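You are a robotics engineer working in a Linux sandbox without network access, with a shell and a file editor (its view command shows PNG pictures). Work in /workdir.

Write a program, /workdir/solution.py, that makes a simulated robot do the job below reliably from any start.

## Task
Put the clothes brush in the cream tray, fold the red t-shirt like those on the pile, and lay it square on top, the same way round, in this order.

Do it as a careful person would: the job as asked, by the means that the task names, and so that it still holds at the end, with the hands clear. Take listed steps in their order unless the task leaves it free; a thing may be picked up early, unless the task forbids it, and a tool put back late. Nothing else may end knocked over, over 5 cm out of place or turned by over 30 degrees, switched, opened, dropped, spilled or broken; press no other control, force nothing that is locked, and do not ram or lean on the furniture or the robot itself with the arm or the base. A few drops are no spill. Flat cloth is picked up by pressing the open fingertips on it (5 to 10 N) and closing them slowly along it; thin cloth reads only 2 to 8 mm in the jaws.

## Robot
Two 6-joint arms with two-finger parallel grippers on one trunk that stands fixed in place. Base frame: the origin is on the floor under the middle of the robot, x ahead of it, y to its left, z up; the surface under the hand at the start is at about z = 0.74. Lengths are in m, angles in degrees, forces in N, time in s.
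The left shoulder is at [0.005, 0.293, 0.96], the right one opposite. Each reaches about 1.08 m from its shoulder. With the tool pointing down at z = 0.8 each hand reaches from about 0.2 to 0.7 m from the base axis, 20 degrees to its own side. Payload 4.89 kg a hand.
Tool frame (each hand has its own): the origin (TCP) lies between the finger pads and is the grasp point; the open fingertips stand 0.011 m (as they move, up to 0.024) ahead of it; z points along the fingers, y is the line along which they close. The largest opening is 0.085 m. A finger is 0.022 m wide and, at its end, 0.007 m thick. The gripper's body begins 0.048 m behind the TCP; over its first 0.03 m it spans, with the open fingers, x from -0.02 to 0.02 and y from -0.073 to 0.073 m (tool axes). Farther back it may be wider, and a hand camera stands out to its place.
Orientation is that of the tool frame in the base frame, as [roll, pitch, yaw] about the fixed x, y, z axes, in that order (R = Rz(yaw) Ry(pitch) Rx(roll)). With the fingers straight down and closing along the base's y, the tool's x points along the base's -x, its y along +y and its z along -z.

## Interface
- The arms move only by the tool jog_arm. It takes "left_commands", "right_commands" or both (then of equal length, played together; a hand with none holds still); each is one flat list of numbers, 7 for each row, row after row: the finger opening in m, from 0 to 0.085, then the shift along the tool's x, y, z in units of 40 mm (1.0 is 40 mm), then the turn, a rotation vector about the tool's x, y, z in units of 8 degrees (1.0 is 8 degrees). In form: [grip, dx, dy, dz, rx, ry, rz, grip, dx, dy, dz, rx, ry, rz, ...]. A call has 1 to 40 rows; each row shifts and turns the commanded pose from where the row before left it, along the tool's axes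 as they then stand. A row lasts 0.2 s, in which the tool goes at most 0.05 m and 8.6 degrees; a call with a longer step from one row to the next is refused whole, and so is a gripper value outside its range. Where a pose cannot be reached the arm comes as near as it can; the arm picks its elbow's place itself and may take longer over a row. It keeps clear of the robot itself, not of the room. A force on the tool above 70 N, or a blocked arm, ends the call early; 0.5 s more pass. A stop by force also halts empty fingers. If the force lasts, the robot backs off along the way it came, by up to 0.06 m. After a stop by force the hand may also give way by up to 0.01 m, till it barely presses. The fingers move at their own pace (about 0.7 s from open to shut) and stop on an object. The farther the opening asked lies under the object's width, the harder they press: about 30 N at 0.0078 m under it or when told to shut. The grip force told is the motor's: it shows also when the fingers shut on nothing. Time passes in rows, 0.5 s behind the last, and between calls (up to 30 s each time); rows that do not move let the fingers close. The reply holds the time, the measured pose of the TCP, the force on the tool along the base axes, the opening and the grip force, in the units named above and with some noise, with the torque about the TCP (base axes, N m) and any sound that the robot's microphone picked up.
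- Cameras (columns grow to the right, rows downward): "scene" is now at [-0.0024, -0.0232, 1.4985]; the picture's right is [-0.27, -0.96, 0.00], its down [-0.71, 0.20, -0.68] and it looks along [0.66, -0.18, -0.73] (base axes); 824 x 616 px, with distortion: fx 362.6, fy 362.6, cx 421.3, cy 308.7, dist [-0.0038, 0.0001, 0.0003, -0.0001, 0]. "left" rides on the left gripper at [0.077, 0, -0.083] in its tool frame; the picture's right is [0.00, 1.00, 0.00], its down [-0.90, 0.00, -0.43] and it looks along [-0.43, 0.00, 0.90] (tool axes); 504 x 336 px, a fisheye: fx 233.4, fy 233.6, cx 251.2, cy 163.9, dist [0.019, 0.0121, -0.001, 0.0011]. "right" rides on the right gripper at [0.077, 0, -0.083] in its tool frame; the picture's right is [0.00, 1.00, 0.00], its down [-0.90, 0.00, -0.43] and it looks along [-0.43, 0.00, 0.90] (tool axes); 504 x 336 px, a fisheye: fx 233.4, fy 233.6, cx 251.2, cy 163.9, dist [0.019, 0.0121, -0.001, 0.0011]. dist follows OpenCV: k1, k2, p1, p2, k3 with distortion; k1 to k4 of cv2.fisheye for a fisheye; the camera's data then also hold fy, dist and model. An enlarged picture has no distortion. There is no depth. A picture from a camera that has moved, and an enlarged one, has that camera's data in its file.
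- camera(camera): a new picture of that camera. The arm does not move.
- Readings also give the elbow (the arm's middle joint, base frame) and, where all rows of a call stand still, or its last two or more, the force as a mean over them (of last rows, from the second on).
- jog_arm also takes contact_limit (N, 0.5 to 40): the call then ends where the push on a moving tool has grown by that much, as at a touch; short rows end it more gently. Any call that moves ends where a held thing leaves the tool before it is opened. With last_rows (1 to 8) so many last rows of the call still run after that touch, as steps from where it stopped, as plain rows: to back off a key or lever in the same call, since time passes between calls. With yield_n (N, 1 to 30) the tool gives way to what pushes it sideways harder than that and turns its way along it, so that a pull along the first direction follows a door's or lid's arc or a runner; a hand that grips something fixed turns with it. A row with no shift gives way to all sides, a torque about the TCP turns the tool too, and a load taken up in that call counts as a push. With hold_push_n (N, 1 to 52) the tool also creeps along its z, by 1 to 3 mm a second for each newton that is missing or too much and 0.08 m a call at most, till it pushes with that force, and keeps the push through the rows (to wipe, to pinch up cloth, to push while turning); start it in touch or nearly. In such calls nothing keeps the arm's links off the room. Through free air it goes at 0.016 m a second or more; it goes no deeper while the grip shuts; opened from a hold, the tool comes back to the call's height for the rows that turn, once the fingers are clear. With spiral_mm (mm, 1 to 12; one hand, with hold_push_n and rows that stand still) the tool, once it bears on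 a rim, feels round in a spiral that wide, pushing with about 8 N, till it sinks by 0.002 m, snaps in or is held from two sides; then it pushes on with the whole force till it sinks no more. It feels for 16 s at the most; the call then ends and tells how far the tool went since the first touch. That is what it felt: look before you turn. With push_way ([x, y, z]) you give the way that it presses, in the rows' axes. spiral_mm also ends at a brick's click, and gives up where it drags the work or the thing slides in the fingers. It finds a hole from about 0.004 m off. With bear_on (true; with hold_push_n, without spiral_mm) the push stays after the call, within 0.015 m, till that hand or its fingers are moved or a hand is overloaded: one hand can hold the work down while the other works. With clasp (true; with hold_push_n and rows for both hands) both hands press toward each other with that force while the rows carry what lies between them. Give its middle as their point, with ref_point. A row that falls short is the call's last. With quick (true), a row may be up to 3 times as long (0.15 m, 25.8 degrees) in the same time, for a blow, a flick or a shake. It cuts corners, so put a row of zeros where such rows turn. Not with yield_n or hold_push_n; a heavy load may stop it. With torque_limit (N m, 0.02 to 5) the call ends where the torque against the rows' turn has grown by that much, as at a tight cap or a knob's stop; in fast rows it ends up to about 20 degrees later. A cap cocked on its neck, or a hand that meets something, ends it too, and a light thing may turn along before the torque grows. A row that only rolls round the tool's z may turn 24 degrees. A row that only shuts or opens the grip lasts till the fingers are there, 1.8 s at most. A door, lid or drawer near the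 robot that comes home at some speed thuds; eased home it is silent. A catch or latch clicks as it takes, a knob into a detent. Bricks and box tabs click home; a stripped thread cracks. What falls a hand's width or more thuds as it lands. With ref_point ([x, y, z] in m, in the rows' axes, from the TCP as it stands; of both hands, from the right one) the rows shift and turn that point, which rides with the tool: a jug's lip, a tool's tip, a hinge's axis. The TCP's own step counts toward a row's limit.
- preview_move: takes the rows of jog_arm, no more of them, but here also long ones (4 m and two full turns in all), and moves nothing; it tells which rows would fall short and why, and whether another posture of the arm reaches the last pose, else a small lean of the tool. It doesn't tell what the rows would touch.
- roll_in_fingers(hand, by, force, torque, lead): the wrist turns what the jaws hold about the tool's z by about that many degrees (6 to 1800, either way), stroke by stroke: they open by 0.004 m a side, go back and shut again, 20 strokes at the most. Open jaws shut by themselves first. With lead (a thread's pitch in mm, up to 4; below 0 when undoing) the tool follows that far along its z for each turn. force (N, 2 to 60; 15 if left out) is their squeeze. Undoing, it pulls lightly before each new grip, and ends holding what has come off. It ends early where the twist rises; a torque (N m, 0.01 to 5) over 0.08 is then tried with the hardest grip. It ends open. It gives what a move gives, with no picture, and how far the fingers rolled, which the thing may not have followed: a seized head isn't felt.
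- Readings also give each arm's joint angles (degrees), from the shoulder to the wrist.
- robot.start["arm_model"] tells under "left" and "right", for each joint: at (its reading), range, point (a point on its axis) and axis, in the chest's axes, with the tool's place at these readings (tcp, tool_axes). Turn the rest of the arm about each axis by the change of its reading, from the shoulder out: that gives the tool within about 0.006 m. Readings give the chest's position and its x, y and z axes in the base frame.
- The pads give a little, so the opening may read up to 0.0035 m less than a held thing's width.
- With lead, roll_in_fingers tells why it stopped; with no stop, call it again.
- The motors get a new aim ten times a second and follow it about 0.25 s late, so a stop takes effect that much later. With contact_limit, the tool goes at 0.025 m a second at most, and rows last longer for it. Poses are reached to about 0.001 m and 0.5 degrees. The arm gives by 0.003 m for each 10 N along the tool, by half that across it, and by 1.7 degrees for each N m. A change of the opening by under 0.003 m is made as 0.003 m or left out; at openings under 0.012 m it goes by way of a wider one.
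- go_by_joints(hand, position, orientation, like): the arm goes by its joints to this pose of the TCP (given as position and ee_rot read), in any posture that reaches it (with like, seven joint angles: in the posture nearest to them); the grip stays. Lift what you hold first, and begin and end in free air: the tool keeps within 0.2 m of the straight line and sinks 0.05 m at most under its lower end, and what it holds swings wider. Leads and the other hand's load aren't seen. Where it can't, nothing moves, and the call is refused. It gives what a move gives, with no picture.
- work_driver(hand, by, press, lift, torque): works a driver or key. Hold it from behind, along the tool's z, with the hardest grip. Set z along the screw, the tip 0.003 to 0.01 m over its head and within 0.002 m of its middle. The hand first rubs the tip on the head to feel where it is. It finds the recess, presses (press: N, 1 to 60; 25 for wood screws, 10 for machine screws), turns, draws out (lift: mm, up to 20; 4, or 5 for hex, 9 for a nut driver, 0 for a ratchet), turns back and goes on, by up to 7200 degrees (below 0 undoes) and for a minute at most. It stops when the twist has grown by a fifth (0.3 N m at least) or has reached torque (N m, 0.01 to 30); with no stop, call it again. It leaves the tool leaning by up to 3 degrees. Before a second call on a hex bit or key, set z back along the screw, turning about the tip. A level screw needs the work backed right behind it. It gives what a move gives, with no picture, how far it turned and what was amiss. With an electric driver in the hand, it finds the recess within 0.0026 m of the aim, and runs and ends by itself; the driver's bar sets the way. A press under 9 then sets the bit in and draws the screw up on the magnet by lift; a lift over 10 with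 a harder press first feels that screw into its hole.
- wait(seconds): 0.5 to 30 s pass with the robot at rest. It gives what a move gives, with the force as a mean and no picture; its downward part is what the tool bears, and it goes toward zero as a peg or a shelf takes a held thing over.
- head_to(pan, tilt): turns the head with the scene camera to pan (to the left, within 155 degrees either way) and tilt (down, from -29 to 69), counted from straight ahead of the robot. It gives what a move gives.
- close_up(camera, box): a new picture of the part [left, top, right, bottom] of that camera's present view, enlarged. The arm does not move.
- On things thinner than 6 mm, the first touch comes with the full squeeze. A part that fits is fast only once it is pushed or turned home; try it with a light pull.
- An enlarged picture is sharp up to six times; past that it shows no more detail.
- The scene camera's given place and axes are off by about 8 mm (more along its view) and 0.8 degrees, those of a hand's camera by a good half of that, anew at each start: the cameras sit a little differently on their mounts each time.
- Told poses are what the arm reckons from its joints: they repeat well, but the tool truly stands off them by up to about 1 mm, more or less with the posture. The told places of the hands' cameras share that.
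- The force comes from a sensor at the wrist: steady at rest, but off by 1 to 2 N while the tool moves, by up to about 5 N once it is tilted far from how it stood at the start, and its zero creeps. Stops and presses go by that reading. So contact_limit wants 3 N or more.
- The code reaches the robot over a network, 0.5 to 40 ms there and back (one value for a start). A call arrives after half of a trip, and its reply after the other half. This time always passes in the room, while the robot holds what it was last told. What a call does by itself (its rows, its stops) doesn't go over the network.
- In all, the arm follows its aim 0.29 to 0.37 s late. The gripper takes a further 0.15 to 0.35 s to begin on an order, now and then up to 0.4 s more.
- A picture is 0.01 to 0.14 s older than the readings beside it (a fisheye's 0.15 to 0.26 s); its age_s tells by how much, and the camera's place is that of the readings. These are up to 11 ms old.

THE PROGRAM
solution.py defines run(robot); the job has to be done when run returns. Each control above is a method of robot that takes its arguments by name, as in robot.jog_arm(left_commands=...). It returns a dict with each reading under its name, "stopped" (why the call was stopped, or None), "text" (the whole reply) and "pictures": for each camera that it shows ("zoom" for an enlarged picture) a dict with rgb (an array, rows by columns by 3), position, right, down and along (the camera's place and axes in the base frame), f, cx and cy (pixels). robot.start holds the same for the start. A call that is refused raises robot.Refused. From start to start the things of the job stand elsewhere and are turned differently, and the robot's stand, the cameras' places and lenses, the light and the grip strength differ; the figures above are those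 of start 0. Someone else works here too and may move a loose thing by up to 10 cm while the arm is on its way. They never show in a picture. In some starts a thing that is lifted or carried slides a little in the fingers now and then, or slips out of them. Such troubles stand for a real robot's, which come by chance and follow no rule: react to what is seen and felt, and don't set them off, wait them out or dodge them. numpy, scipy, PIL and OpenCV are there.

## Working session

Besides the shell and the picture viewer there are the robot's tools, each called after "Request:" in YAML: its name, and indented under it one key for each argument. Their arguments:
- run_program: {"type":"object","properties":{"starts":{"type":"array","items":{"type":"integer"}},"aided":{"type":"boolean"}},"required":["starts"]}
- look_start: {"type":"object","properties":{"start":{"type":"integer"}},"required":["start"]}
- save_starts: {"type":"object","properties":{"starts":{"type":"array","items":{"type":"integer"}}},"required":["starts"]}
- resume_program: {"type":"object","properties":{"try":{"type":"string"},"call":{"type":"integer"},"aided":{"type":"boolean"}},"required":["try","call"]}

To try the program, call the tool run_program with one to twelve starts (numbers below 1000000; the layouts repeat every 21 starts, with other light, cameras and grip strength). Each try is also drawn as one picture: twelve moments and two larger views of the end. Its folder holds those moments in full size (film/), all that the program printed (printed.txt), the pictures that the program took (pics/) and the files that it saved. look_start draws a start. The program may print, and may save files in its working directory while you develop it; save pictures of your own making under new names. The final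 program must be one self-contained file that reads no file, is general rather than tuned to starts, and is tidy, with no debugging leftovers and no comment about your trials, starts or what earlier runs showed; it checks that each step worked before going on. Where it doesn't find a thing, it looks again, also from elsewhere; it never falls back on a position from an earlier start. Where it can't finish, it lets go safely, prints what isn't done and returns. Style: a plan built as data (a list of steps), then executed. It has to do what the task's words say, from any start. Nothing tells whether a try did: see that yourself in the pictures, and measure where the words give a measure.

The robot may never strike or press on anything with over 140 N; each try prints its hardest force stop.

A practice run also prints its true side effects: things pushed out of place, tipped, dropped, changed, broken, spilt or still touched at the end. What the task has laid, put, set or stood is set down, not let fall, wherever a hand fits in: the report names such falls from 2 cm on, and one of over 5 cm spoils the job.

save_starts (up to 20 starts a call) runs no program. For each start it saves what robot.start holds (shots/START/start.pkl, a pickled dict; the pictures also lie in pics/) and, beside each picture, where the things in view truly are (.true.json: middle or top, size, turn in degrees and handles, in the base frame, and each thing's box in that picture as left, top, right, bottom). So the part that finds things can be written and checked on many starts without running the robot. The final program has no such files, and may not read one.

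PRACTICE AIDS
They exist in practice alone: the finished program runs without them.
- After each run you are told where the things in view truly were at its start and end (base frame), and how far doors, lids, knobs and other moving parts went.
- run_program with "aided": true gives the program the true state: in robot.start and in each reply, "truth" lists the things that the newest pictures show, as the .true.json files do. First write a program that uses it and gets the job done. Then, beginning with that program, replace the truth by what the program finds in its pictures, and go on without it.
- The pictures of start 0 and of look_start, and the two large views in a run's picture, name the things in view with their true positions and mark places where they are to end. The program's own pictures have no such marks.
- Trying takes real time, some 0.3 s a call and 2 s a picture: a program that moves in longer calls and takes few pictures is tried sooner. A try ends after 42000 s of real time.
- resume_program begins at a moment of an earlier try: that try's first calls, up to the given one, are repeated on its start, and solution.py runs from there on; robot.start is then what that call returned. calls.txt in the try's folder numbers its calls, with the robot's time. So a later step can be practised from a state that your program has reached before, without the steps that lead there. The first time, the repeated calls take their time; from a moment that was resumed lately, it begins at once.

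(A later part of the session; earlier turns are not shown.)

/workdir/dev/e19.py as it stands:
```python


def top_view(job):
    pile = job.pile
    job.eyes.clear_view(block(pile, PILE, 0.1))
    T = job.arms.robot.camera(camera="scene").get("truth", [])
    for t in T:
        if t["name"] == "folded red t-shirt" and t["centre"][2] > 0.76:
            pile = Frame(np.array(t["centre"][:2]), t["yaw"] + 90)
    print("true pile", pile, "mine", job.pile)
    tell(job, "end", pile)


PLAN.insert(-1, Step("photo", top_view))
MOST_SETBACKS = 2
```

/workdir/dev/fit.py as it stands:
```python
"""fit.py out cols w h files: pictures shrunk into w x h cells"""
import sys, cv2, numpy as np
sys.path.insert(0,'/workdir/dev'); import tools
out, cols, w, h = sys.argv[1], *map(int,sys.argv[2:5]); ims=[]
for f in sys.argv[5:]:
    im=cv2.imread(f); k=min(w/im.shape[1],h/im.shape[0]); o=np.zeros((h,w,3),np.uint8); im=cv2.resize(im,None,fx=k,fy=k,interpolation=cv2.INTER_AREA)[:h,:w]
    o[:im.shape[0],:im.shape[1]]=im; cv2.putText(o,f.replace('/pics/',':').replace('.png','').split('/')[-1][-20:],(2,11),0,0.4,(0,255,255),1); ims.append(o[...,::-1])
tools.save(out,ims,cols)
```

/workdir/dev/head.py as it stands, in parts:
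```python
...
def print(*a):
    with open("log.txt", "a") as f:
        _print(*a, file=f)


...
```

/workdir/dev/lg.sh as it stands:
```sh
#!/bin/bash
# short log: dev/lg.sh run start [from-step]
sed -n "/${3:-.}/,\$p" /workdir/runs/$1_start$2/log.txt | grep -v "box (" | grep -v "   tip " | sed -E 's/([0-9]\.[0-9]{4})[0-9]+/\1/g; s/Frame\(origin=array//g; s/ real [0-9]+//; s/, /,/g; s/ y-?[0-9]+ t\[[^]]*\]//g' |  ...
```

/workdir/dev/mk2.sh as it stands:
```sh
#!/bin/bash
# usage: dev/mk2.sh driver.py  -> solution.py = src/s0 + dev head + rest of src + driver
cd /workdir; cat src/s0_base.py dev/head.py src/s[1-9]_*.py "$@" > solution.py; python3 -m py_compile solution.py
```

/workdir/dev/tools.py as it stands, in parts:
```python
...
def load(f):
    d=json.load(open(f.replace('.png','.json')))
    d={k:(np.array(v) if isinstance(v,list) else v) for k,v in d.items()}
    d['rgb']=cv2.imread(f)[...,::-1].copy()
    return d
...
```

View /tmp/m.png

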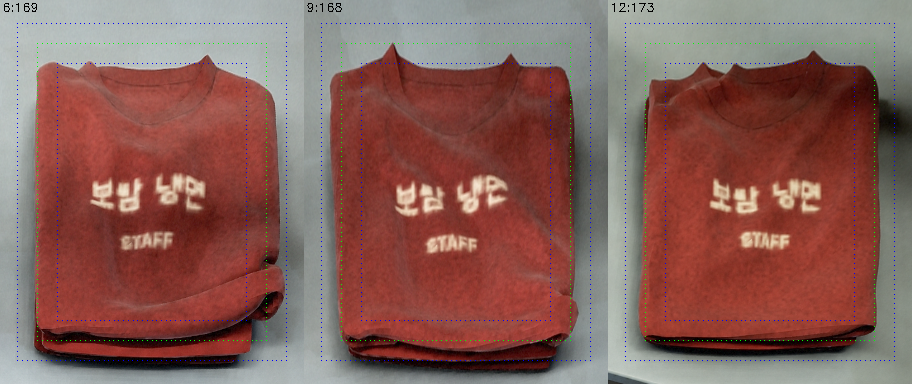

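```bash
cd /workdir && for s in 0; do echo "#### $s"; W=200 sh dev/lg.sh 027 $s "== make_room" | sed -E 's/\| l .*//' | grep -v "box \["; ls data/027/$s/pics/*.png | tail -22 | xargs -n1 basename | tr '\n' ' '; echo; done
```

```text
#### 0
== make_room 85.8
== open_out 95.2
grab 0.11 area 0.053 0.0076 107.3
   site 4 ([ 0.578,-0.122]),yaw=-57.5)
rough 0.604 {'left': Pose(pos=array([0.652,0.272,0.96 ]),yaw=-107.5,tilt=array([-21.049,-66.76 ]),grip=0.085)}
hang 0.524 t 119.8 
     truth [[0.774,-0.41,0.75],[0.77,-0.383,0.875],[0.713,-0.293,0.741],[0.471,-0.242,0.741],[0.586,-0.176,0.747]] 0.22 1.095 
pinch {'left': (-29,0,'z 0.0000',6.4,0.0049,20.3)} 127.0
   lifted {'left': (0.0049,20.5)}
   site 24 ([ 0.624,-0.135]),yaw=47.5)
rough 0.640 {'right': Pose(pos=array([ 0.416,-0.497, 0.96 ]),yaw=62.5,tilt=array([32.322,62.091]),grip=0.085)}
hang 0.672 t 142.7 
     truth [[0.784,0.083,0.742],[0.642,-0.229,0.742],[0.723,-0.094,0.741],[0.836,0.105,1.217],[0.846,0.123,0.924]] 0.17 1.245 
pinch {'right': (64,0,'z 0.0000',8.2,0.0049,30.1)} 148.9
   lifted {'right': (0.0043,30.5)}
   site 4 ([ 0.578,-0.122]),yaw=-57.5)
rough 0.728 {'left': Pose(pos=array([0.653,0.27 ,0.96 ]),yaw=-107.5,tilt=array([-21.049,-66.76 ]),grip=0.085)}
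hang 0.712 t 166.1 
     truth [[0.812,-0.437,0.902],[0.737,-0.387,1.238],[0.72,-0.321,0.741],[0.629,-0.055,0.741],[0.64,-0.228,0.755]] 0.16 1.271 
pinch {'left': (-56,0,'z -0.0008',5.7,0.0049,7.1)} 173.6
   lifted {'left': (0.0049,6.7)}
   site 28 ([ 0.58 ,-0.167]),yaw=1.25)
taut 0.716 T 2.0 181.2
diag hold t 181.2 
     truth [[0.511,-0.255,1.0],[0.53,-0.513,1.237],[0.566,-0.284,0.795],[0.502,0.19,1.263],[0.542,0.059,0.95]] 0.14 1.28 
diag laid t 191.9 
     truth [[0.815,-0.249,0.754],[1.056,-0.491,0.761],[0.636,-0.292,0.742],[1.054,0.201,0.762],[0.779,0.061,0.742]] 0.64 0.786 
   fit 0.019 shift -0.046 [ 0.55  -0.316] [0.068 0.228] [[-0.4089,-0.0291],[-0.0773,0.3335]] seen [0.058 0.129 0.275 0.408 0.392 0.374 0.342 0.324 0.239 0.132]
sleeves {'left': (array([1.   ,0.168]),-79.8695),'right': (array([ 0.672,-0.195]),-10.1111)}
== lay_flat 191.9
   site 30 ([ 0.475,-0.172]),yaw=1.25)
pinch {'left': (-60,40,'z -0.0005',5.7,0.0041,8.2),'right': (-10,0,'z -0.0005',7.8,0.0041,26.7)} 198.7
   lifted {'left': (0.0041,7.8),'right': (0.0035,30.6)}
taut 0.486 T 2.8 206.4
sleeve hold t 206.4 
     truth [[0.38,-0.016,0.783],[0.43,-0.435,0.831],[0.35,-0.421,1.301],[0.343,0.11,1.262],[0.315,-0.163,1.344]] 0.14 1.393 
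flat laid t 217.6 
     truth [[0.5,-0.015,0.742],[0.583,-0.46,0.746],[1.001,-0.42,0.765],[0.954,0.1,0.747],[0.978,-0.157,0.746]] 0.77 0.783 
   squared ([ 0.521,-0.233]),yaw=5.3808) edge [ 0.003  0.001 -0.001  0.001 -0.002 -0.002 -0.001  0.     0.002 -0.001] sides [[0.224,0.227,0.229,0.232,0.2360,0.2370],[0.224,0.232,0.2370,0.232,0.229,0.2
print 154 [[0.4155,0.4244,0.4323],[-0.0100,0.0223,0.0501]]
== fold_in_half 217.6
   site 66 ([ 0.492,-0.216]),yaw=1.25)
pinch {'left': (-85,0,'z -0.0013',6.4,0.0043,6.4),'right': (-85,0,'z -0.0013',6.9,0.0043,5.5)} 224.3
   lifted {'left': (0.0043,6.8),'right': (0.0043,5.2)}
taut 0.478 T 3.8 229.9
half hold w 0.478 T 3.8 t 229.9 
     truth [[0.941,0.003,0.866],[0.946,-0.423,0.858],[1.0,-0.466,0.911],[0.979,0.057,0.931],[0.972,-0.189,0.828]] 0.09 1.172 
== check_halved 237.8
   squared ([ 0.493,-0.22 ]),yaw=0.8919) edge [ 0.     0.001  0.001 -0.001 -0.002 -0.002 -0.001  0.     0.003  0.006] sides [[0.241,0.24,0.2380],[0.241,0.2390,0.2390]]
print 649 [[0.1091,0.1661,0.1859],[-0.0697,-0.0013,0.0702]]
length 0.366 [-0.001 -0.001  0.    -0.    -0.001 -0.002  0.    -0.002  0.002  0.008
  0.008  0.009  0.011]
halved t 240.9 
     truth [[0.297,0.195,0.004],[0.271,-0.214,0.001],[0.25,-0.278,0.029],[0.238,0.255,0.001],[0.357,-0.002,0.002]] 0.52 0.778 [[0.009,0.242],[0.003,-0.248],[0.25,-0.295],[0.262,0.296]]
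== check_brush 240.9
== draw_pile_near 242.4
push right 0.438 -0.049 -85.5 5.0 cost 26
push left -0.213 0.030 84.0 30.0 cost 6
push right 0.089 0.005 -84.0 30.0 cost 4
== fold_onto_pile 288.1
pinch {'left': (1,0,'z 0.0056',8.8,0.0105,28.1),'right': (1,0,'z 0.0035',9.7,0.0084,29.8)} 297.2
   lifted {'left': (0.01,27.5),'right': (0.0081,29.8)}
taut 0.293 T 4.0 300.5
side hold w 0.293 T 7.4 t 304.4 
     truth [[0.254,0.186,0.47],[0.22,0.15,0.37],[0.148,0.123,0.3],[0.195,0.177,0.448],[0.315,0.183,0.541]] 0.11 1.311 [[0.315,0.187],[-0.039,0.145],[-0.046,0.071],[0.329,0.16]]
turn t 308.4 
     truth [[0.088,-0.249,0.205],[0.041,-0.277,0.181],[-0.026,-0.342,0.136],[0.042,-0.268,0.21],[0.168,-0.233,0.307]] 0.14 1.09 [[0.162,-0.209],[-0.17,-0.204],[-0.195,-0.346],[0.181,-0.255]]
== top_view 315.5
true pile ([ 0.655,-0.279]),yaw=6.0) mine ([ 0.653,-0.284]),yaw=5.0)
end t 318.5 
     truth [[0.06,0.054,0.041],[0.055,-0.032,0.041],[-0.012,-0.132,0.05],[0.01,0.075,0.053],[0.143,0.106,0.045]] 0.24 0.843 [[-0.143,0.181],[-0.219,-0.019],[-0.033,-0.147],[0.167,0.095]]
== check_fold 318.5
Could not get the shirt square on the pile: the shirt's print does not show on top.
failed t 318.5 
     truth [[0.709,-0.219,0.781],[0.713,-0.305,0.781],[0.657,-0.412,0.79],[0.657,-0.203,0.793],[0.786,-0.159,0.785]] 0.24 0.843 
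== make_room 321.8
push right -0.454 0.086 92.0 30.0 cost 3
STOPPED 334.3 stopped in row 3 (right hand): the held thing left the tool; the commanded pose is now the measured one ['stopped in row 3 (right hand): the held thing left the tool; the commanded pose 
== open_out 340.9
pinch {'right': (4,10,'z 0.0346',5.6,0.0,20.4)} 353.5
STOPPED 354.4 stopped in row 1 (right hand): the held thing left the tool; the commanded pose is now the measured one ['stopped in row 1 (right hand): the held thing left the tool; the commanded pose 
   lifted {'right': (0.0,23.5)}
pinch {'right': (4,10,'z 0.0355',5.5,0.0,19.9)} 363.3
STOPPED 364.1 stopped in row 1 (right hand): the held thing left the tool; the commanded pose is now the measured one ['stopped in row 1 (right hand): the held thing left the tool; the commanded pose 
   lifted {'right': (0.0,23.8)}
pinch {'right': (4,10,'z 0.0344',5.8,0.0,19.4)} 373.0
STOPPED 373.9 stopped in row 1 (right hand): the held thing left the tool; the commanded pose is now the measured one ['stopped in row 1 (right hand): the held thing left the tool; the commanded pose 
   lifted {'right': (0.0,22.2)}
Could not open the shirt out: the fingers do not get hold of the cloth.
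failed t 373.9 
     truth [[0.801,-0.696,0.78],[0.807,-0.783,0.781],[0.753,-0.89,0.79],[0.748,-0.681,0.792],[0.876,-0.636,0.785]] 0.25 0.842 
== push_pile_back 377.5
push right 0.024 0.010 92.5 20.0 cost 13
push right -0.033 -0.007 -90.0 30.0 cost 0
Not done: open the shirt out; lay the shirt flat; fold the shirt in half; get the halved shirt straight and face up; see that the brush is still in the tray; bring the pile within reach of both hands;
165_scene.png 173_scene.png 177_zoom.png 178_scene.png 180_zoom.png 182_zoom.png 188_zoom.png 193_zoom.png 198_zoom.png 209_scene.png 211_scene.png 215_zoom.png 216_scene.png 217_scene.png 218_zoom.png 219_scene.png 222_zoom.png 229_zoom.png 258_scene.png 262_zoom.png 267_zoom.png 271_zoom.png 
```

```bash
cd /workdir && W=200 sh dev/lg.sh 027 0 "== check_brush" | sed -E 's/\| l .*//' | head -14; cd data/027/0/pics && python3 /workdir/dev/fit.py /tmp/m.png 3 400 300 177_zoom.png 182_zoom.png 188_zoom.png 193_zoom.png 198_zoom.png 209_scene.png
```

```text
== check_brush 240.9
   box [0.134 0.046] contrast 0.51 ([0.583,0.169]),yaw=0.0)
   box [0.134 0.046] contrast 0.49 ([0.583,0.169]),yaw=0.0)
== draw_pile_near 242.4
   box [0.377 0.291] contrast 0.76 ([ 0.73 ,-0.711]),yaw=4.5)
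push right 0.438 -0.049 -85.5 5.0 cost 26
   box [0.377 0.291] contrast 0.58 ([ 0.639,-0.061]),yaw=-6.0)
push left -0.213 0.030 84.0 30.0 cost 6
   box [0.377 0.291] contrast 0.60 ([ 0.652,-0.367]),yaw=6.0)
push right 0.089 0.005 -84.0 30.0 cost 4
   box [0.377 0.291] contrast 0.59 ([ 0.643,-0.285]),yaw=5.0)
== fold_onto_pile 288.1
pinch {'left': (1,0,'z 0.0056',8.8,0.0105,28.1),'right': (1,0,'z 0.0035',9.7,0.0084,29.8)} 297.2
   lifted {'left': (0.01,27.5),'right': (0.0081,29.8)}
```

View /tmp/m.png

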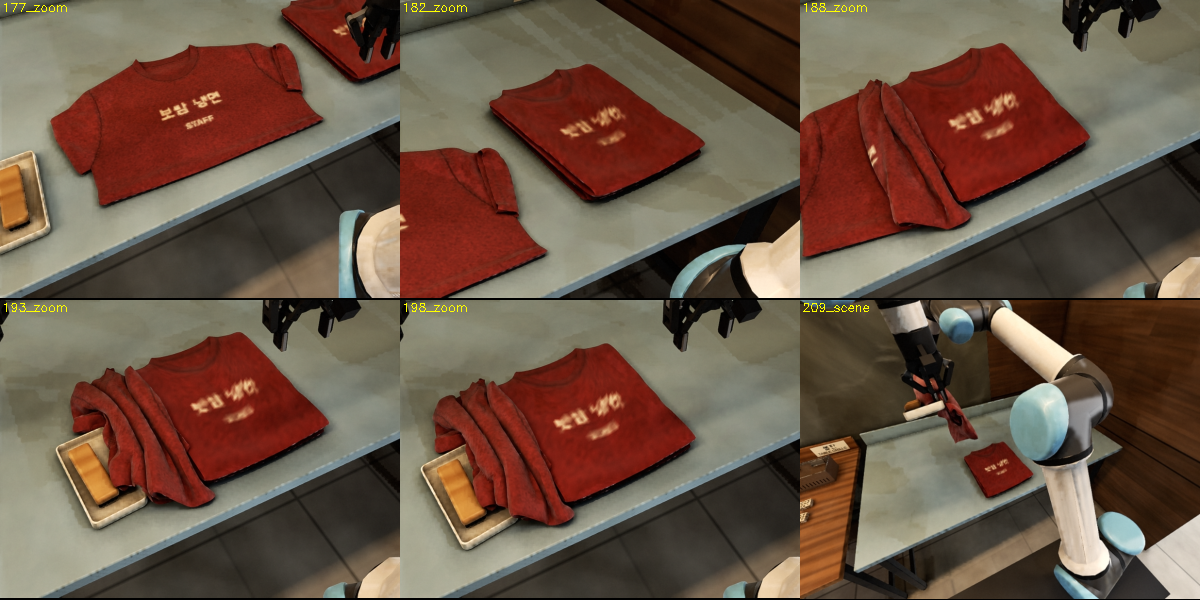

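```bash
cd /workdir; for s in 3; do echo "#### $s"; W=200 sh dev/lg.sh 027 $s "== check_halved" | sed -E 's/\| l .*//' | grep -v "^rough\|lifted"; ls data/027/$s/pics/*.png | tail -32 | xargs -n1 basename | tr '\n' ' '; echo; done;  echo "#### 11"; W=330 sh dev/lg.sh 027 11 "== open_out" | sed -E 's/\| l .*//' | grep -v "^rough\|lifted\|truth"
```

```text
#### 3
== check_halved 206.0
   squared ([ 0.49 ,-0.104]),yaw=-3.3742) edge [ 0.003  0.001  0.    -0.001 -0.001 -0.001 -0.001 -0.001  0.002  0.007] sides [[0.242,0.242,0.242],[0.243,0.242,0.241]]
print 627 [[0.1195,0.1767,0.1984],[-0.0620,0.0045,0.0757]]
length 0.377 [ 0.001 -0.001 -0.003 -0.012  0.008  0.     0.001 -0.004 -0.005 -0.008
  0.009  0.008  0.007]
halved t 209.3 
     truth [[0.268,0.203,0.001],[0.271,-0.229,0.002],[0.256,-0.316,0.008],[0.202,0.25,0.001],[0.364,0.015,0.002]] 0.54 0.774 [[0.254,0.286],[0.011,0.233],[0.012,-0.253],[0.247,-0.339]]
== check_brush 209.3
   box [0.134 0.046] contrast 0.82 ([0.575,0.268]),yaw=0.0)
== draw_pile_near 211.7
   box [0.377 0.291] contrast 0.76 ([ 0.613,-0.64 ]),yaw=-10.5)
push right 0.300 -0.046 79.5 25.0 cost 8
STOPPED 223.0 stopped in row 3 (right hand): the held thing left the tool; the commanded pose is now the measured one ['stopped in row 3 (right hand): the held thing left the tool; the commanded pose 
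   box [0.377 0.291] contrast 0.62 ([ 0.632,-0.345]),yaw=-10.5)
== fold_onto_pile 226.7
pinch {'left': (-3,0,'z 0.0015',7.8,0.0068,22.3),'right': (-3,0,'z 0.0015',6.0,0.0072,17.5)} 235.0
taut 0.275 T 3.4 238.3
side hold w 0.275 T 4.6 t 242.2 
     truth [[0.315,-0.019,0.476],[0.289,-0.056,0.167],[0.279,-0.071,0.098],[0.25,0.0,0.346],[0.396,-0.045,0.456]] 0.1 1.306 [[0.4,-0.039],[0.021,0.005],[0.053,-0.09],[0.406,-0.081]]
turn t 246.2 
     truth [[0.107,-0.222,0.248],[0.044,-0.082,0.052],[0.03,-0.014,0.042],[0.036,-0.186,0.119],[0.19,-0.235,0.217]] 0.18 1.087 [[0.009,0.001],[-0.19,-0.197],[-0.161,-0.257],[0.204,-0.258]]
== top_view 252.9
true pile ([ 0.645,-0.337]),yaw=-8.0) mine ([ 0.642,-0.347]),yaw=-10.5)
end t 255.7 
     truth [[0.097,0.052,0.054],[0.043,-0.087,0.044],[0.028,-0.025,0.04],[0.034,-0.076,0.049],[0.179,0.018,0.041]] 0.33 0.808 [[-0.184,0.139],[-0.204,-0.17],[0.133,-0.163],[0.176,0.124]]
== check_fold 255.7
check 513 [-0.069 -0.037] [0.011 0.096] overhang 0.0000
Could not get the shirt square on the pile: the shirt does not lie square on the pile.
failed t 255.7 
     truth [[0.748,-0.299,0.794],[0.675,-0.429,0.784],[0.669,-0.366,0.78],[0.668,-0.417,0.789],[0.825,-0.344,0.781]] 0.33 0.808 
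== make_room 259.3
   box [0.395 0.309] contrast 0.75 ([ 0.638,-0.35 ]),yaw=-7.5)
push right -0.289 0.013 82.5 30.0 cost 3
STOPPED 271.6 stopped in row 3 (right hand): the held thing left the tool; the commanded pose is now the measured one ['stopped in row 3 (right hand): the held thing left the tool; the commanded pose 
   box [0.395 0.309] contrast 0.67 ([ 0.609,-0.641]),yaw=-11.5)
== open_out 275.1
pinch {'right': (-12,0,'z 0.0391',5.9,0.004,12.8)} 284.3
   site 2 ([ 0.562,-0.159]),yaw=-61.5)
hang 0.712 t 299.3 
     truth [[0.478,-0.263,0.75],[0.697,-0.316,0.744],[0.72,-0.421,1.002],[0.687,-0.364,0.832],[0.766,-0.429,1.179]] 0.12 1.278 
pinch {'left': (-44,0,'z -0.0013',5.9,0.0044,28.1)} 308.5
   site 11 ([ 0.563,-0.114]),yaw=58.5)
hang 0.712 t 324.1 
     truth [[0.71,0.166,1.269],[0.813,0.124,0.859],[0.564,-0.146,0.741],[0.762,0.138,0.741],[0.644,-0.136,0.742]] 0.17 1.279 
pinch {'right': (32,0,'z 0.0008',8.5,0.0068,8.8)} 331.4
   site 20 ([ 0.533,-0.099]),yaw=-0.75)
taut 0.744 T 2.4 339.6
diag hold t 339.6 
     truth [[0.466,0.273,1.271],[0.509,-0.025,0.961],[0.483,-0.471,1.254],[0.512,-0.013,0.849],[0.502,-0.349,1.007]] 0.11 1.28 
diag laid t 350.1 
     truth [[1.027,0.282,0.771],[0.743,-0.02,0.746],[1.021,-0.464,0.76],[0.654,-0.01,0.745],[0.797,-0.351,0.742]] 0.57 0.792 
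   fit 0.022 shift -0.101 [0.045 0.229] [ 0.572 -0.279] [[0.3970,-0.0156],[0.0368,-0.3624]] seen [0.11  0.188 0.258 0.283 0.306 0.328 0.343 0.151 0.082 0.011]
sleeves {'left': (array([ 0.701,-0.112]),14.5530),'right': (array([ 1.053,-0.467]),104.8118)}
== lay_flat 350.1
   site 21 ([ 0.444,-0.066]),yaw=-0.75)
pinch {'left': (15,0,'z -0.0007',7.4,0.0036,28.7),'right': (-35,40,'z -0.0032',6.0,0.0012,28.1)} 359.2
pinch {'right': (-35,40,'z -0.0034',6.7,0.0012,28.9)} 368.2
pinch {'right': (-35,40,'z -0.0016',6.3,0.0012,28.9)} 374.8
Could not lay the shirt flat: the fingers do not get hold of the cloth.
failed t 375.6 
     truth [[1.039,0.282,0.769],[0.741,-0.029,0.747],[1.004,-0.464,0.764],[0.653,-0.042,0.747],[0.782,-0.338,0.742]] 0.56 0.796 
   site 3 ([0.582,0.035]),yaw=0)
== push_pile_back 389.5
   box [0.377 0.291] contrast 0.74 ([ 0.607,-0.634]),yaw=-11.0)
push right 0.137 0.000 79.0 30.0 cost 3
STOPPED 399.8 stopped in row 3 (right hand): the held thing left the tool; the commanded pose is now the measured one ['stopped in row 3 (right hand): the held thing left the tool; the commanded pose 
   box [0.377 0.291] contrast 0.81 ([ 0.635,-0.501]),yaw=-10.5)
Not done: lay the shirt flat; fold the shirt in half; get the halved shirt straight and face up; see that the brush is still in the tray; bring the pile within reach of both hands; fold the shirt's si
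130_scene.png 135_zoom.png 136_scene.png 144_scene.png 149_zoom.png 150_scene.png 152_zoom.png 154_zoom.png 159_zoom.png 168_scene.png 170_scene.png 174_zoom.png 175_scene.png 176_scene.png 177_zoom.png 178_scene.png 182_zoom.png 188_zoom.png 198_scene.png 200_left.png 202_scene.png 203_zoom.png 213_scene.png 215_right.png 217_scene.png 218_zoom.png 226_scene.png 230_zoom.png 231_scene.png 251_scene.png 257_zoom.png 262_zoom.png 
#### 11
== open_out 67.4
grab 0.11 area 0.056 0.005 74.9
   site 19 ([0.678,0.025]),yaw=-68.5)
hang 0.488 t 87.4 
pinch {'left': (-25,0,'z -0.0009',6.2,0.0043,8.9)} 95.5
   site 12 ([0.671,0.085]),yaw=66.5)
hang 0.756 t 111.1 
pinch {'right': (53,0,'z -0.0013',5.7,0.0053,34.0)} 119.2
   site 183 ([0.591,0.121]),yaw=-1.75)
taut 0.741 T 2.7 128.1
diag hold t 128.1 
STOPPED 134.0 None []
Could not open the shirt out: a move with the shirt was cut short (out of reach).
failed t 134.0 
STOPPED 138.4 None []
== open_out 140.9
   site 12 ([0.671,0.085]),yaw=66.5)
hang 0.768 t 153.5 
pinch {'right': (50,0,'z -0.0011',6.2,0.0043,20.7)} 160.7
   site 19 ([0.678,0.025]),yaw=-68.5)
hang 0.728 t 177.1 
pinch {'left': (-58,0,'z -0.0009',5.7,0.004,34.2)} 185.2
   site 183 ([0.591,0.121]),yaw=-1.75)
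taut 0.762 T 1.8 193.8
diag hold t 193.8 
STOPPED 198.9 None []
Could not open the shirt out: a move with the shirt was cut short (out of reach).
failed t 198.9 
STOPPED 202.9 None []
   site 13 ([0.701,0.088]),yaw=0)
== push_pile_back 214.4
   box [0.377 0.291] contrast 0.77 ([ 0.914,-0.382]),yaw=16.5)
Not done: open the shirt out; lay the shirt flat; fold the shirt in half; get the halved shirt straight and face up; see that the brush is still in the tray; bring the pile within reach of both hands; fold the shirt's sides under and lay it on the pile; photo; get the shirt square on the pile.
```

```bash
cd /workdir && grep -A1 "^failed\|^diag hold" runs/027_start11/log.txt | cut -c1-300 | head -8; grep -n "13[0-4]\.[0-9]" runs/027_start11/calls.txt | cut -c1-200 | head; cat dev/sites.py dev/fake2.py; python3 - <<'E'
import json
L=json.load(open('/workdir/dev/layouts.json'))
print(type(L)); 
for k,v in (L.items() if isinstance(L,dict) else enumerate(L)): print(k,v); break
E
```

```text
diag hold t 128.1 real 1325 | l [0.554, 0.493, 1.279] y-2 t[0.0, 0.0] F[0.0, -2.6, -0.7] o0.0036 g33.6 | r [0.53, -0.248, 1.281] y-2 t[-0.0, -0.0] F[-0.1, 2.8, -0.4] o0.005 g34.3
     truth [[0.541, 0.043, 0.967], [0.512, -0.24, 1.257], [0.568, -0.027, 0.816], [0.537, 0.494, 1.254], [0.57, 0.324, 0.942]] 0.14 1.277 
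--
failed t 134.0 real 1465 | l [1.062, 0.46, 0.781] y-2 t[40.0, 0.0] F[0.5, 1.5, -0.8] o0.0036 g33.7 | r [1.042, -0.25, 0.804] y-2 t[34.0, 7.0] F[-3.0, -5.0, 29.7] o0.005 g33.7
     truth [[0.805, 0.038, 0.746], [1.034, -0.239, 0.778], [0.671, -0.023, 0.742], [1.066, 0.461, 0.752], [0.813, 0.321, 0.742]] 0.59 0.813 
--
diag hold t 193.8 real 2841 | l [0.554, 0.504, 1.28] y-2 t[-0.0, -0.0] F[-0.7, -1.4, -1.0] o0.004 g33.7 | r [0.529, -0.257, 1.279] y-2 t[0.0, 0.0] F[-0.3, 2.1, -0.5] o0.004 g20.4
     truth [[0.537, 0.058, 0.972], [0.518, -0.248, 1.252], [0.563, -0.014, 0.825], [0.533, 0.505, 1.257], [0.576, 0.336, 0.952]] 0.13 1.278 
88:88 134.0 s jog_arm
89:89 134.0 s camera
"""Dry run of the cloth stages with ideal perception; draws the sites."""
import sys, os, json, runpy, numpy as np, cv2
sys.path.insert(0,'/workdir/dev'); os.chdir('/tmp')
import fake2
G={}; exec(open('/workdir/solution.py').read(),G)
globals().update({k:G[k] for k in ('Frame','unit','HANDS','PILE','TRAY','TABLE','SIDE')})
Ls=json.load(open('/workdir/dev/layouts.json')); ims=[]
for i in sys.argv[1:]:
    L=Ls[i]; open('log.txt','w').close()
    r=fake2.Fake(int(i)); job=G['Job'](r); job.passes=2
    job.see_table(job.eyes.wide)
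    job.tray=Frame(np.array(L['tray'][:2]),L['a']); job.pile=job.pile_home=Frame(np.array(L['pile']),L['pile_yaw'])
    im=np.full((200,310,3),255,np.uint8)
    def draw(P,c):
        q=job.table.local(P); cv2.polylines(im,[np.int32(np.c_[155-q[:,1]*200,85-q[:,0]*200])],True,c,1,cv2.LINE_AA)
    draw(job.table.box(TABLE),(0,0,0)); draw(job.tray.box(TRAY),(0,150,150)); draw(job.pile.box(PILE),(0,0,200))
    sites=[]; cols=[(200,200,200),(200,200,200),(0,180,0),(255,0,0),(200,0,200)]
    bs=job.best_site
    def best(outline,*a):
        s=bs(outline,*a); draw(s.world(outline),cols[len(sites)]); sites.append(s); return s
    job.best_site=best
    class S: points=np.zeros((1,2))
    G['tell']=lambda job,tag='',f=None: G['print']('--',tag,job.arms.reply['time'])
    G['hang_length']=lambda *a:[0.6,0.78][len(sites)-1]
    job.shirt_in=lambda *a:S
    def take(job):
        p=G['truth'](r.start,'red t-shirt')['centre']; job.arms.move({'right':G['Pose']([p[0],p[1],1.04],20.,np.zeros(2),0.)}); job.arms.holding={'right'}
    G['take_up']=take
    G['find_tip']=lambda *a:(sites[-1].origin,sites[-1].yaw)
    G['find_sleeves']=lambda s,line,w:{'left':(line.world([-.12,.35]),line.yaw-75),'right':(line.world([-.44,0]),line.yaw)}
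    G['square_up']=lambda s,f,st:(f,np.full((2,len(st)),.24))
    G['find_print']=lambda *a:job.shirt.world(np.zeros((200,2)))
    S.extent=staticmethod(lambda *a:np.full(13,.363))
    def taut(self,most,f):
        self.width=0.75 if most>0.8 else 0.5 if most>0.7 else most-0.02
    G['Hold'].tauten=taut
    job.seek=lambda *a,**k:job.pile
    try:
        job.arms.things[TRAY]=job.tray; G['make_room'](job); draw(job.pile.box(PILE),(255,150,150))
        for st in ('open_out','lay_flat','fold_in_half','check_halved','draw_pile_near','fold_onto_pile'): G[st](job)
        draw(job.pile.box(PILE),(0,100,255)); G['push_pile_back'](job)
    finally:
        T=open('log.txt').read().split('\n')
        out=[]; n={}
        for l in T:
            if '!!' in l: k=l.split()[1]; n[k]=n.get(k,0)+1
            elif l.startswith('--') or l.startswith('push') or 'site' in l:
                if n: out.append('!!'+str(n)); n={}
                out.append(' '.join(l.split()[:2]) if 'site' in l else l.split()[1] if l.startswith('--') else l)
        print(i,'t',round(r.t),'|'.join(out),n)
        open('log%s.txt'%i,'w').write('\n'.join(T))
    cv2.putText(im,i,(270,25),0,0.6,(0,0,0),1); ims.append(im[...,::-1])
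import tools; tools.save('/tmp/m.png',ims,4)
"""Kinematics-only stand-in for catching errors before a slow run."""
import sys, os, pickle, json, runpy, time, numpy as np
from scipy.spatial.transform import Rotation as Rot
G={}
exec(''.join(open('/workdir/dev/lib%d.py'%i).read() for i in range(5)),G)
class Refused(Exception): pass
class Fake:
    Refused=Refused
    def __init__(s,i):
        s.start=pickle.load(open(f'/workdir/shots/{i}/start.pkl','rb'))
        T={}
        for c in ['scene','left','right']:
            for t in json.load(open(f'/workdir/shots/{i}/pics/000_{c}.true.json'))['things']: T[t['name']]=t
        s.start['truth']=list(T.values()); s.st=dict(s.start); s.t=0
    def log(s,*a):
        with open('log.txt','a') as f: print(*a,file=f)
    def jog_arm(s,contact_limit=None,**kw):
        st=dict(s.st); st['stopped']=None
        tr={h:[(np.array(st[h+'_position']),Rot.from_euler('xyz',st[h+'_ee_rot'],degrees=True))] for h in ('left','right')}
        for h in ('left','right'):
            c=kw.get(h+'_commands')
            if c is None: continue
            c=np.array(c).reshape(-1,7); assert 1<=len(c)<=40
            if contact_limit and contact_limit<5: c=c[:max(1,len(c)//3)]; st['stopped']='the force on the tool changed'
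            p=np.array(st[h+'_position']); R=Rot.from_euler('xyz',st[h+'_ee_rot'],degrees=True)
            for r in c:
                k=3 if kw.get('quick') else 1
                assert np.linalg.norm(r[1:4])*0.04<=0.05*k and np.linalg.norm(r[4:])*8<=8.6*k and 0<=r[0]<=0.085, r
                p=p+R.apply(r[1:4]*0.04); R=R*Rot.from_rotvec(np.radians(r[4:]*8))
                q=G['ik'](h,p,R); tr[h].append((p,R))
                if q is None or q[1]>0.812 or q[0][2]>160 or abs(q[0][5])>172: s.log('   !! reach',h,p.round(2),q)
            st[h+'_position']=p.tolist(); st[h+'_ee_rot']=R.as_euler('xyz',degrees=True).tolist(); st[h+'_opening']=max(0.005,round(float(r[0]),3)); n=len(c)
            tipz=(p+R.apply([0,0,G['tip'](r[0])]))[2]-0.009*np.hypot(*R.apply([0,0,1.])[:2])
            st[h+'_wrist_force']=[0,0,round(max(0,(0.7435-tipz)*3300),1)]
        gs=[]
        for k in range(1,n+1):
            B=[G['body'](h,*tr[h][min(k,len(tr[h])-1)]) for h in tr]
            if B[0] is not None and B[1] is not None: gs.append((G['gap'](*B),k))
        if gs and min(gs)[0]<0.01: s.log('   !! arms',np.round(min(gs),3),'t',s.t,[tr[h][min(min(gs)[1],len(tr[h])-1)][0].round(2) for h in tr])
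        s.t+=0.6+0.2*n; st['time']=round(s.t,1); s.st=st
        return st
    def camera(s,camera): return dict(s.start)
    def close_up(s,camera,box): return dict(s.start,pictures={'zoom':s.start['pictures'][camera]})
    def head_to(s,pan,tilt): s.t+=1.1; return s.st
    def wait(s,seconds): return s.st
if __name__=='__main__':
    os.chdir('/tmp')
    for i in sys.argv[1:]:
        open('log.txt','w').close()
        print('--- start',i)
        try: runpy.run_path('/workdir/solution.py')['run'](Fake(int(i)))
        finally: print(open('log.txt').read())
<class 'dict'>
0 {'a': 2.75, 'd': 0.40538243699910514, 'pile': [0.7424278364746343, -0.7118083512077559], 'pile_yaw': 6.5, 'tray': [0.581, 0.167, 0.751], 'v0': 0.36893238787208593}
```

```bash
cd /workdir && python3 dev/plan.py 027 3:177; cp /tmp/m.png /tmp/a.png; cd data/027; python3 /workdir/dev/fit.py /tmp/m.png 3 400 300 /tmp/a.png 3/pics/230_zoom.png 3/pics/159_zoom.png 6/pics/162_scene.png 9/pics/161_scene.png 12/pics/166_scene.png
```

```text
(no output)
```

View /tmp/m.png

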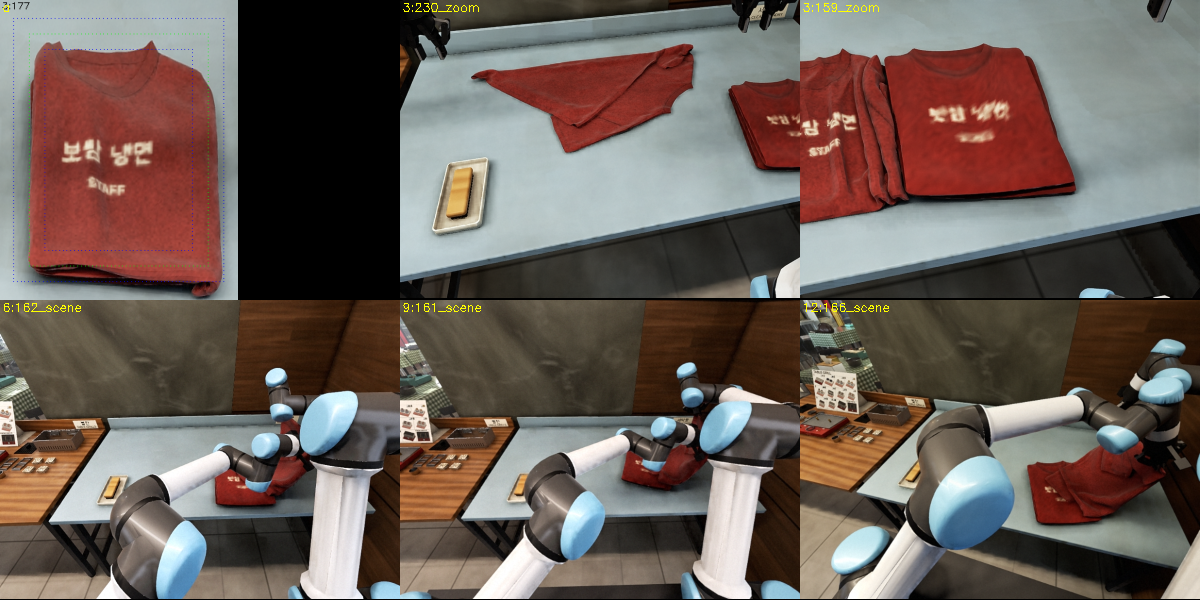

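```bash
cd /workdir && python3 dev/sub.py 2>/dev/null; cat dev/sub.py; sed -i "s|        draw(job.pile.box(PILE),(0,100,255)); G\['push_pile_back'\](job)|        draw(job.pile.box(PILE),(0,100,255)); ov=sites[-1].local(job.pile.box(PILE))[[0,3],1].round(2); G['print']('-- ov%.2f,%.2f'%tuple(ov)); G['push_pile_back'](job)|" dev/sites.py; sh dev/mk2.sh dev/e19.py; time python3 dev/sites.py 0 1 2 3 4 5 6 7 8 9 10 11 12 13 14 15 16 17 18 19 2>&1 | sed -E 's/\|(hang|diag|sleeve|flat|half|halved|side|turn)//g; s/site /s/g; s/push (.)[a-z]* ([-0-9.]*) [-0-9.]* [-0-9.]* [-0-9.]* cost /\1\2 c/g' | cut -c1-200
```

```text
def sub(path, a, b):
    path='/workdir/'+path
    s=open(path).read(); assert s.count(a)==1, (path, a, s.count(a)); open(path,'w').write(s.replace(a,b))
0 t 146 s2|s24|s33|s26|s66|r0.440 c33|ov0.10,0.07|r-0.440 c4 {}
1 t 137 s16|s11|s111|s48|s107|r0.150 c23|ov-0.17,-0.18|r-0.150 c4 {}
2 t 139 s10|s2|s23|s16|s34|r0.030 c23|ov-0.35,-0.27|l-0.030 c4 {}
3 t 146 r-0.138 c4|s3|s12|s20|s23|s47|r0.298 c14|ov-0.07,-0.06|r-0.160 c4 {}
4 t 138 s12|s14|s48|s50|s59|r0.320 c36|ov-0.06,-0.04|r-0.320 c4 {}
5 t 121 s10|s1|s23|s13|s41|ov-0.40,-0.30 {}
6 t 144 r-0.121 c4|s16|s19|s82|s131|s124|r0.241 c14|ov-0.13,-0.10|r-0.120 c4 {}
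7 t 162 s14|s282|!!{'reach': 2}|s207|s320|s132|r0.410 c2|!!{'reach': 9}|ov-0.09,0.27|r-0.410 c4 {}
8 t 136 s8|s7|s26|s21|s57|r0.160 c4|ov-0.15,-0.16|l-0.160 c4 {}
9 t 138 s10|s8|s17|s31|s43|r0.180 c33|ov-0.26,-0.15|r-0.180 c10 {}
10 t 143 r-0.066 c8|s14|s12|s45|s42|s55|r0.226 c21|ov-0.16,-0.11|r-0.160 c20 {}
11 t 141 s20|s13|s182|s166|s206|r0.300 c80|ov0.02,-0.10|r-0.300 c4 {'arms': 1}
12 t 145 r-0.185 c4|s11|s1|s55|s23|s123|r0.185 c34|ov-0.11,-0.26 {}
13 t 144 r-0.105 c4|s6|s10|s18|s30|s45|r0.265 c23|ov-0.19,-0.09|r-0.160 c8 {}
14 t 145 r-0.169 c4|s4|s4|s17|s3|s34|r0.209 c8|ov-0.26,-0.17|r-0.040 c4 {}
15 t 146 r-0.072 c4|s6|s5|s19|s15|s41|r0.212 c19|ov-0.12,-0.14|l-0.140 c4 {}
16 t 147 r-0.110 c4|s7|s11|s23|s32|s54|r0.330 c21|ov-0.02,-0.02|r-0.220 c4 {}
17 t 138 l-0.099 c4|s25|s8|s80|s89|s196|r0.099 c23|ov-0.21,-0.19 {}
18 t 139 s13|s12|s67|s44|s87|r0.220 c34|ov-0.08,-0.16|r-0.220 c4 {}
19 t 138 s7|s4|s20|s6|s33|r0.120 c3|ov-0.21,-0.20|r-0.120 c4 {}
real	1m23.538s
user	1m19.339s
sys	0m3.927s
```

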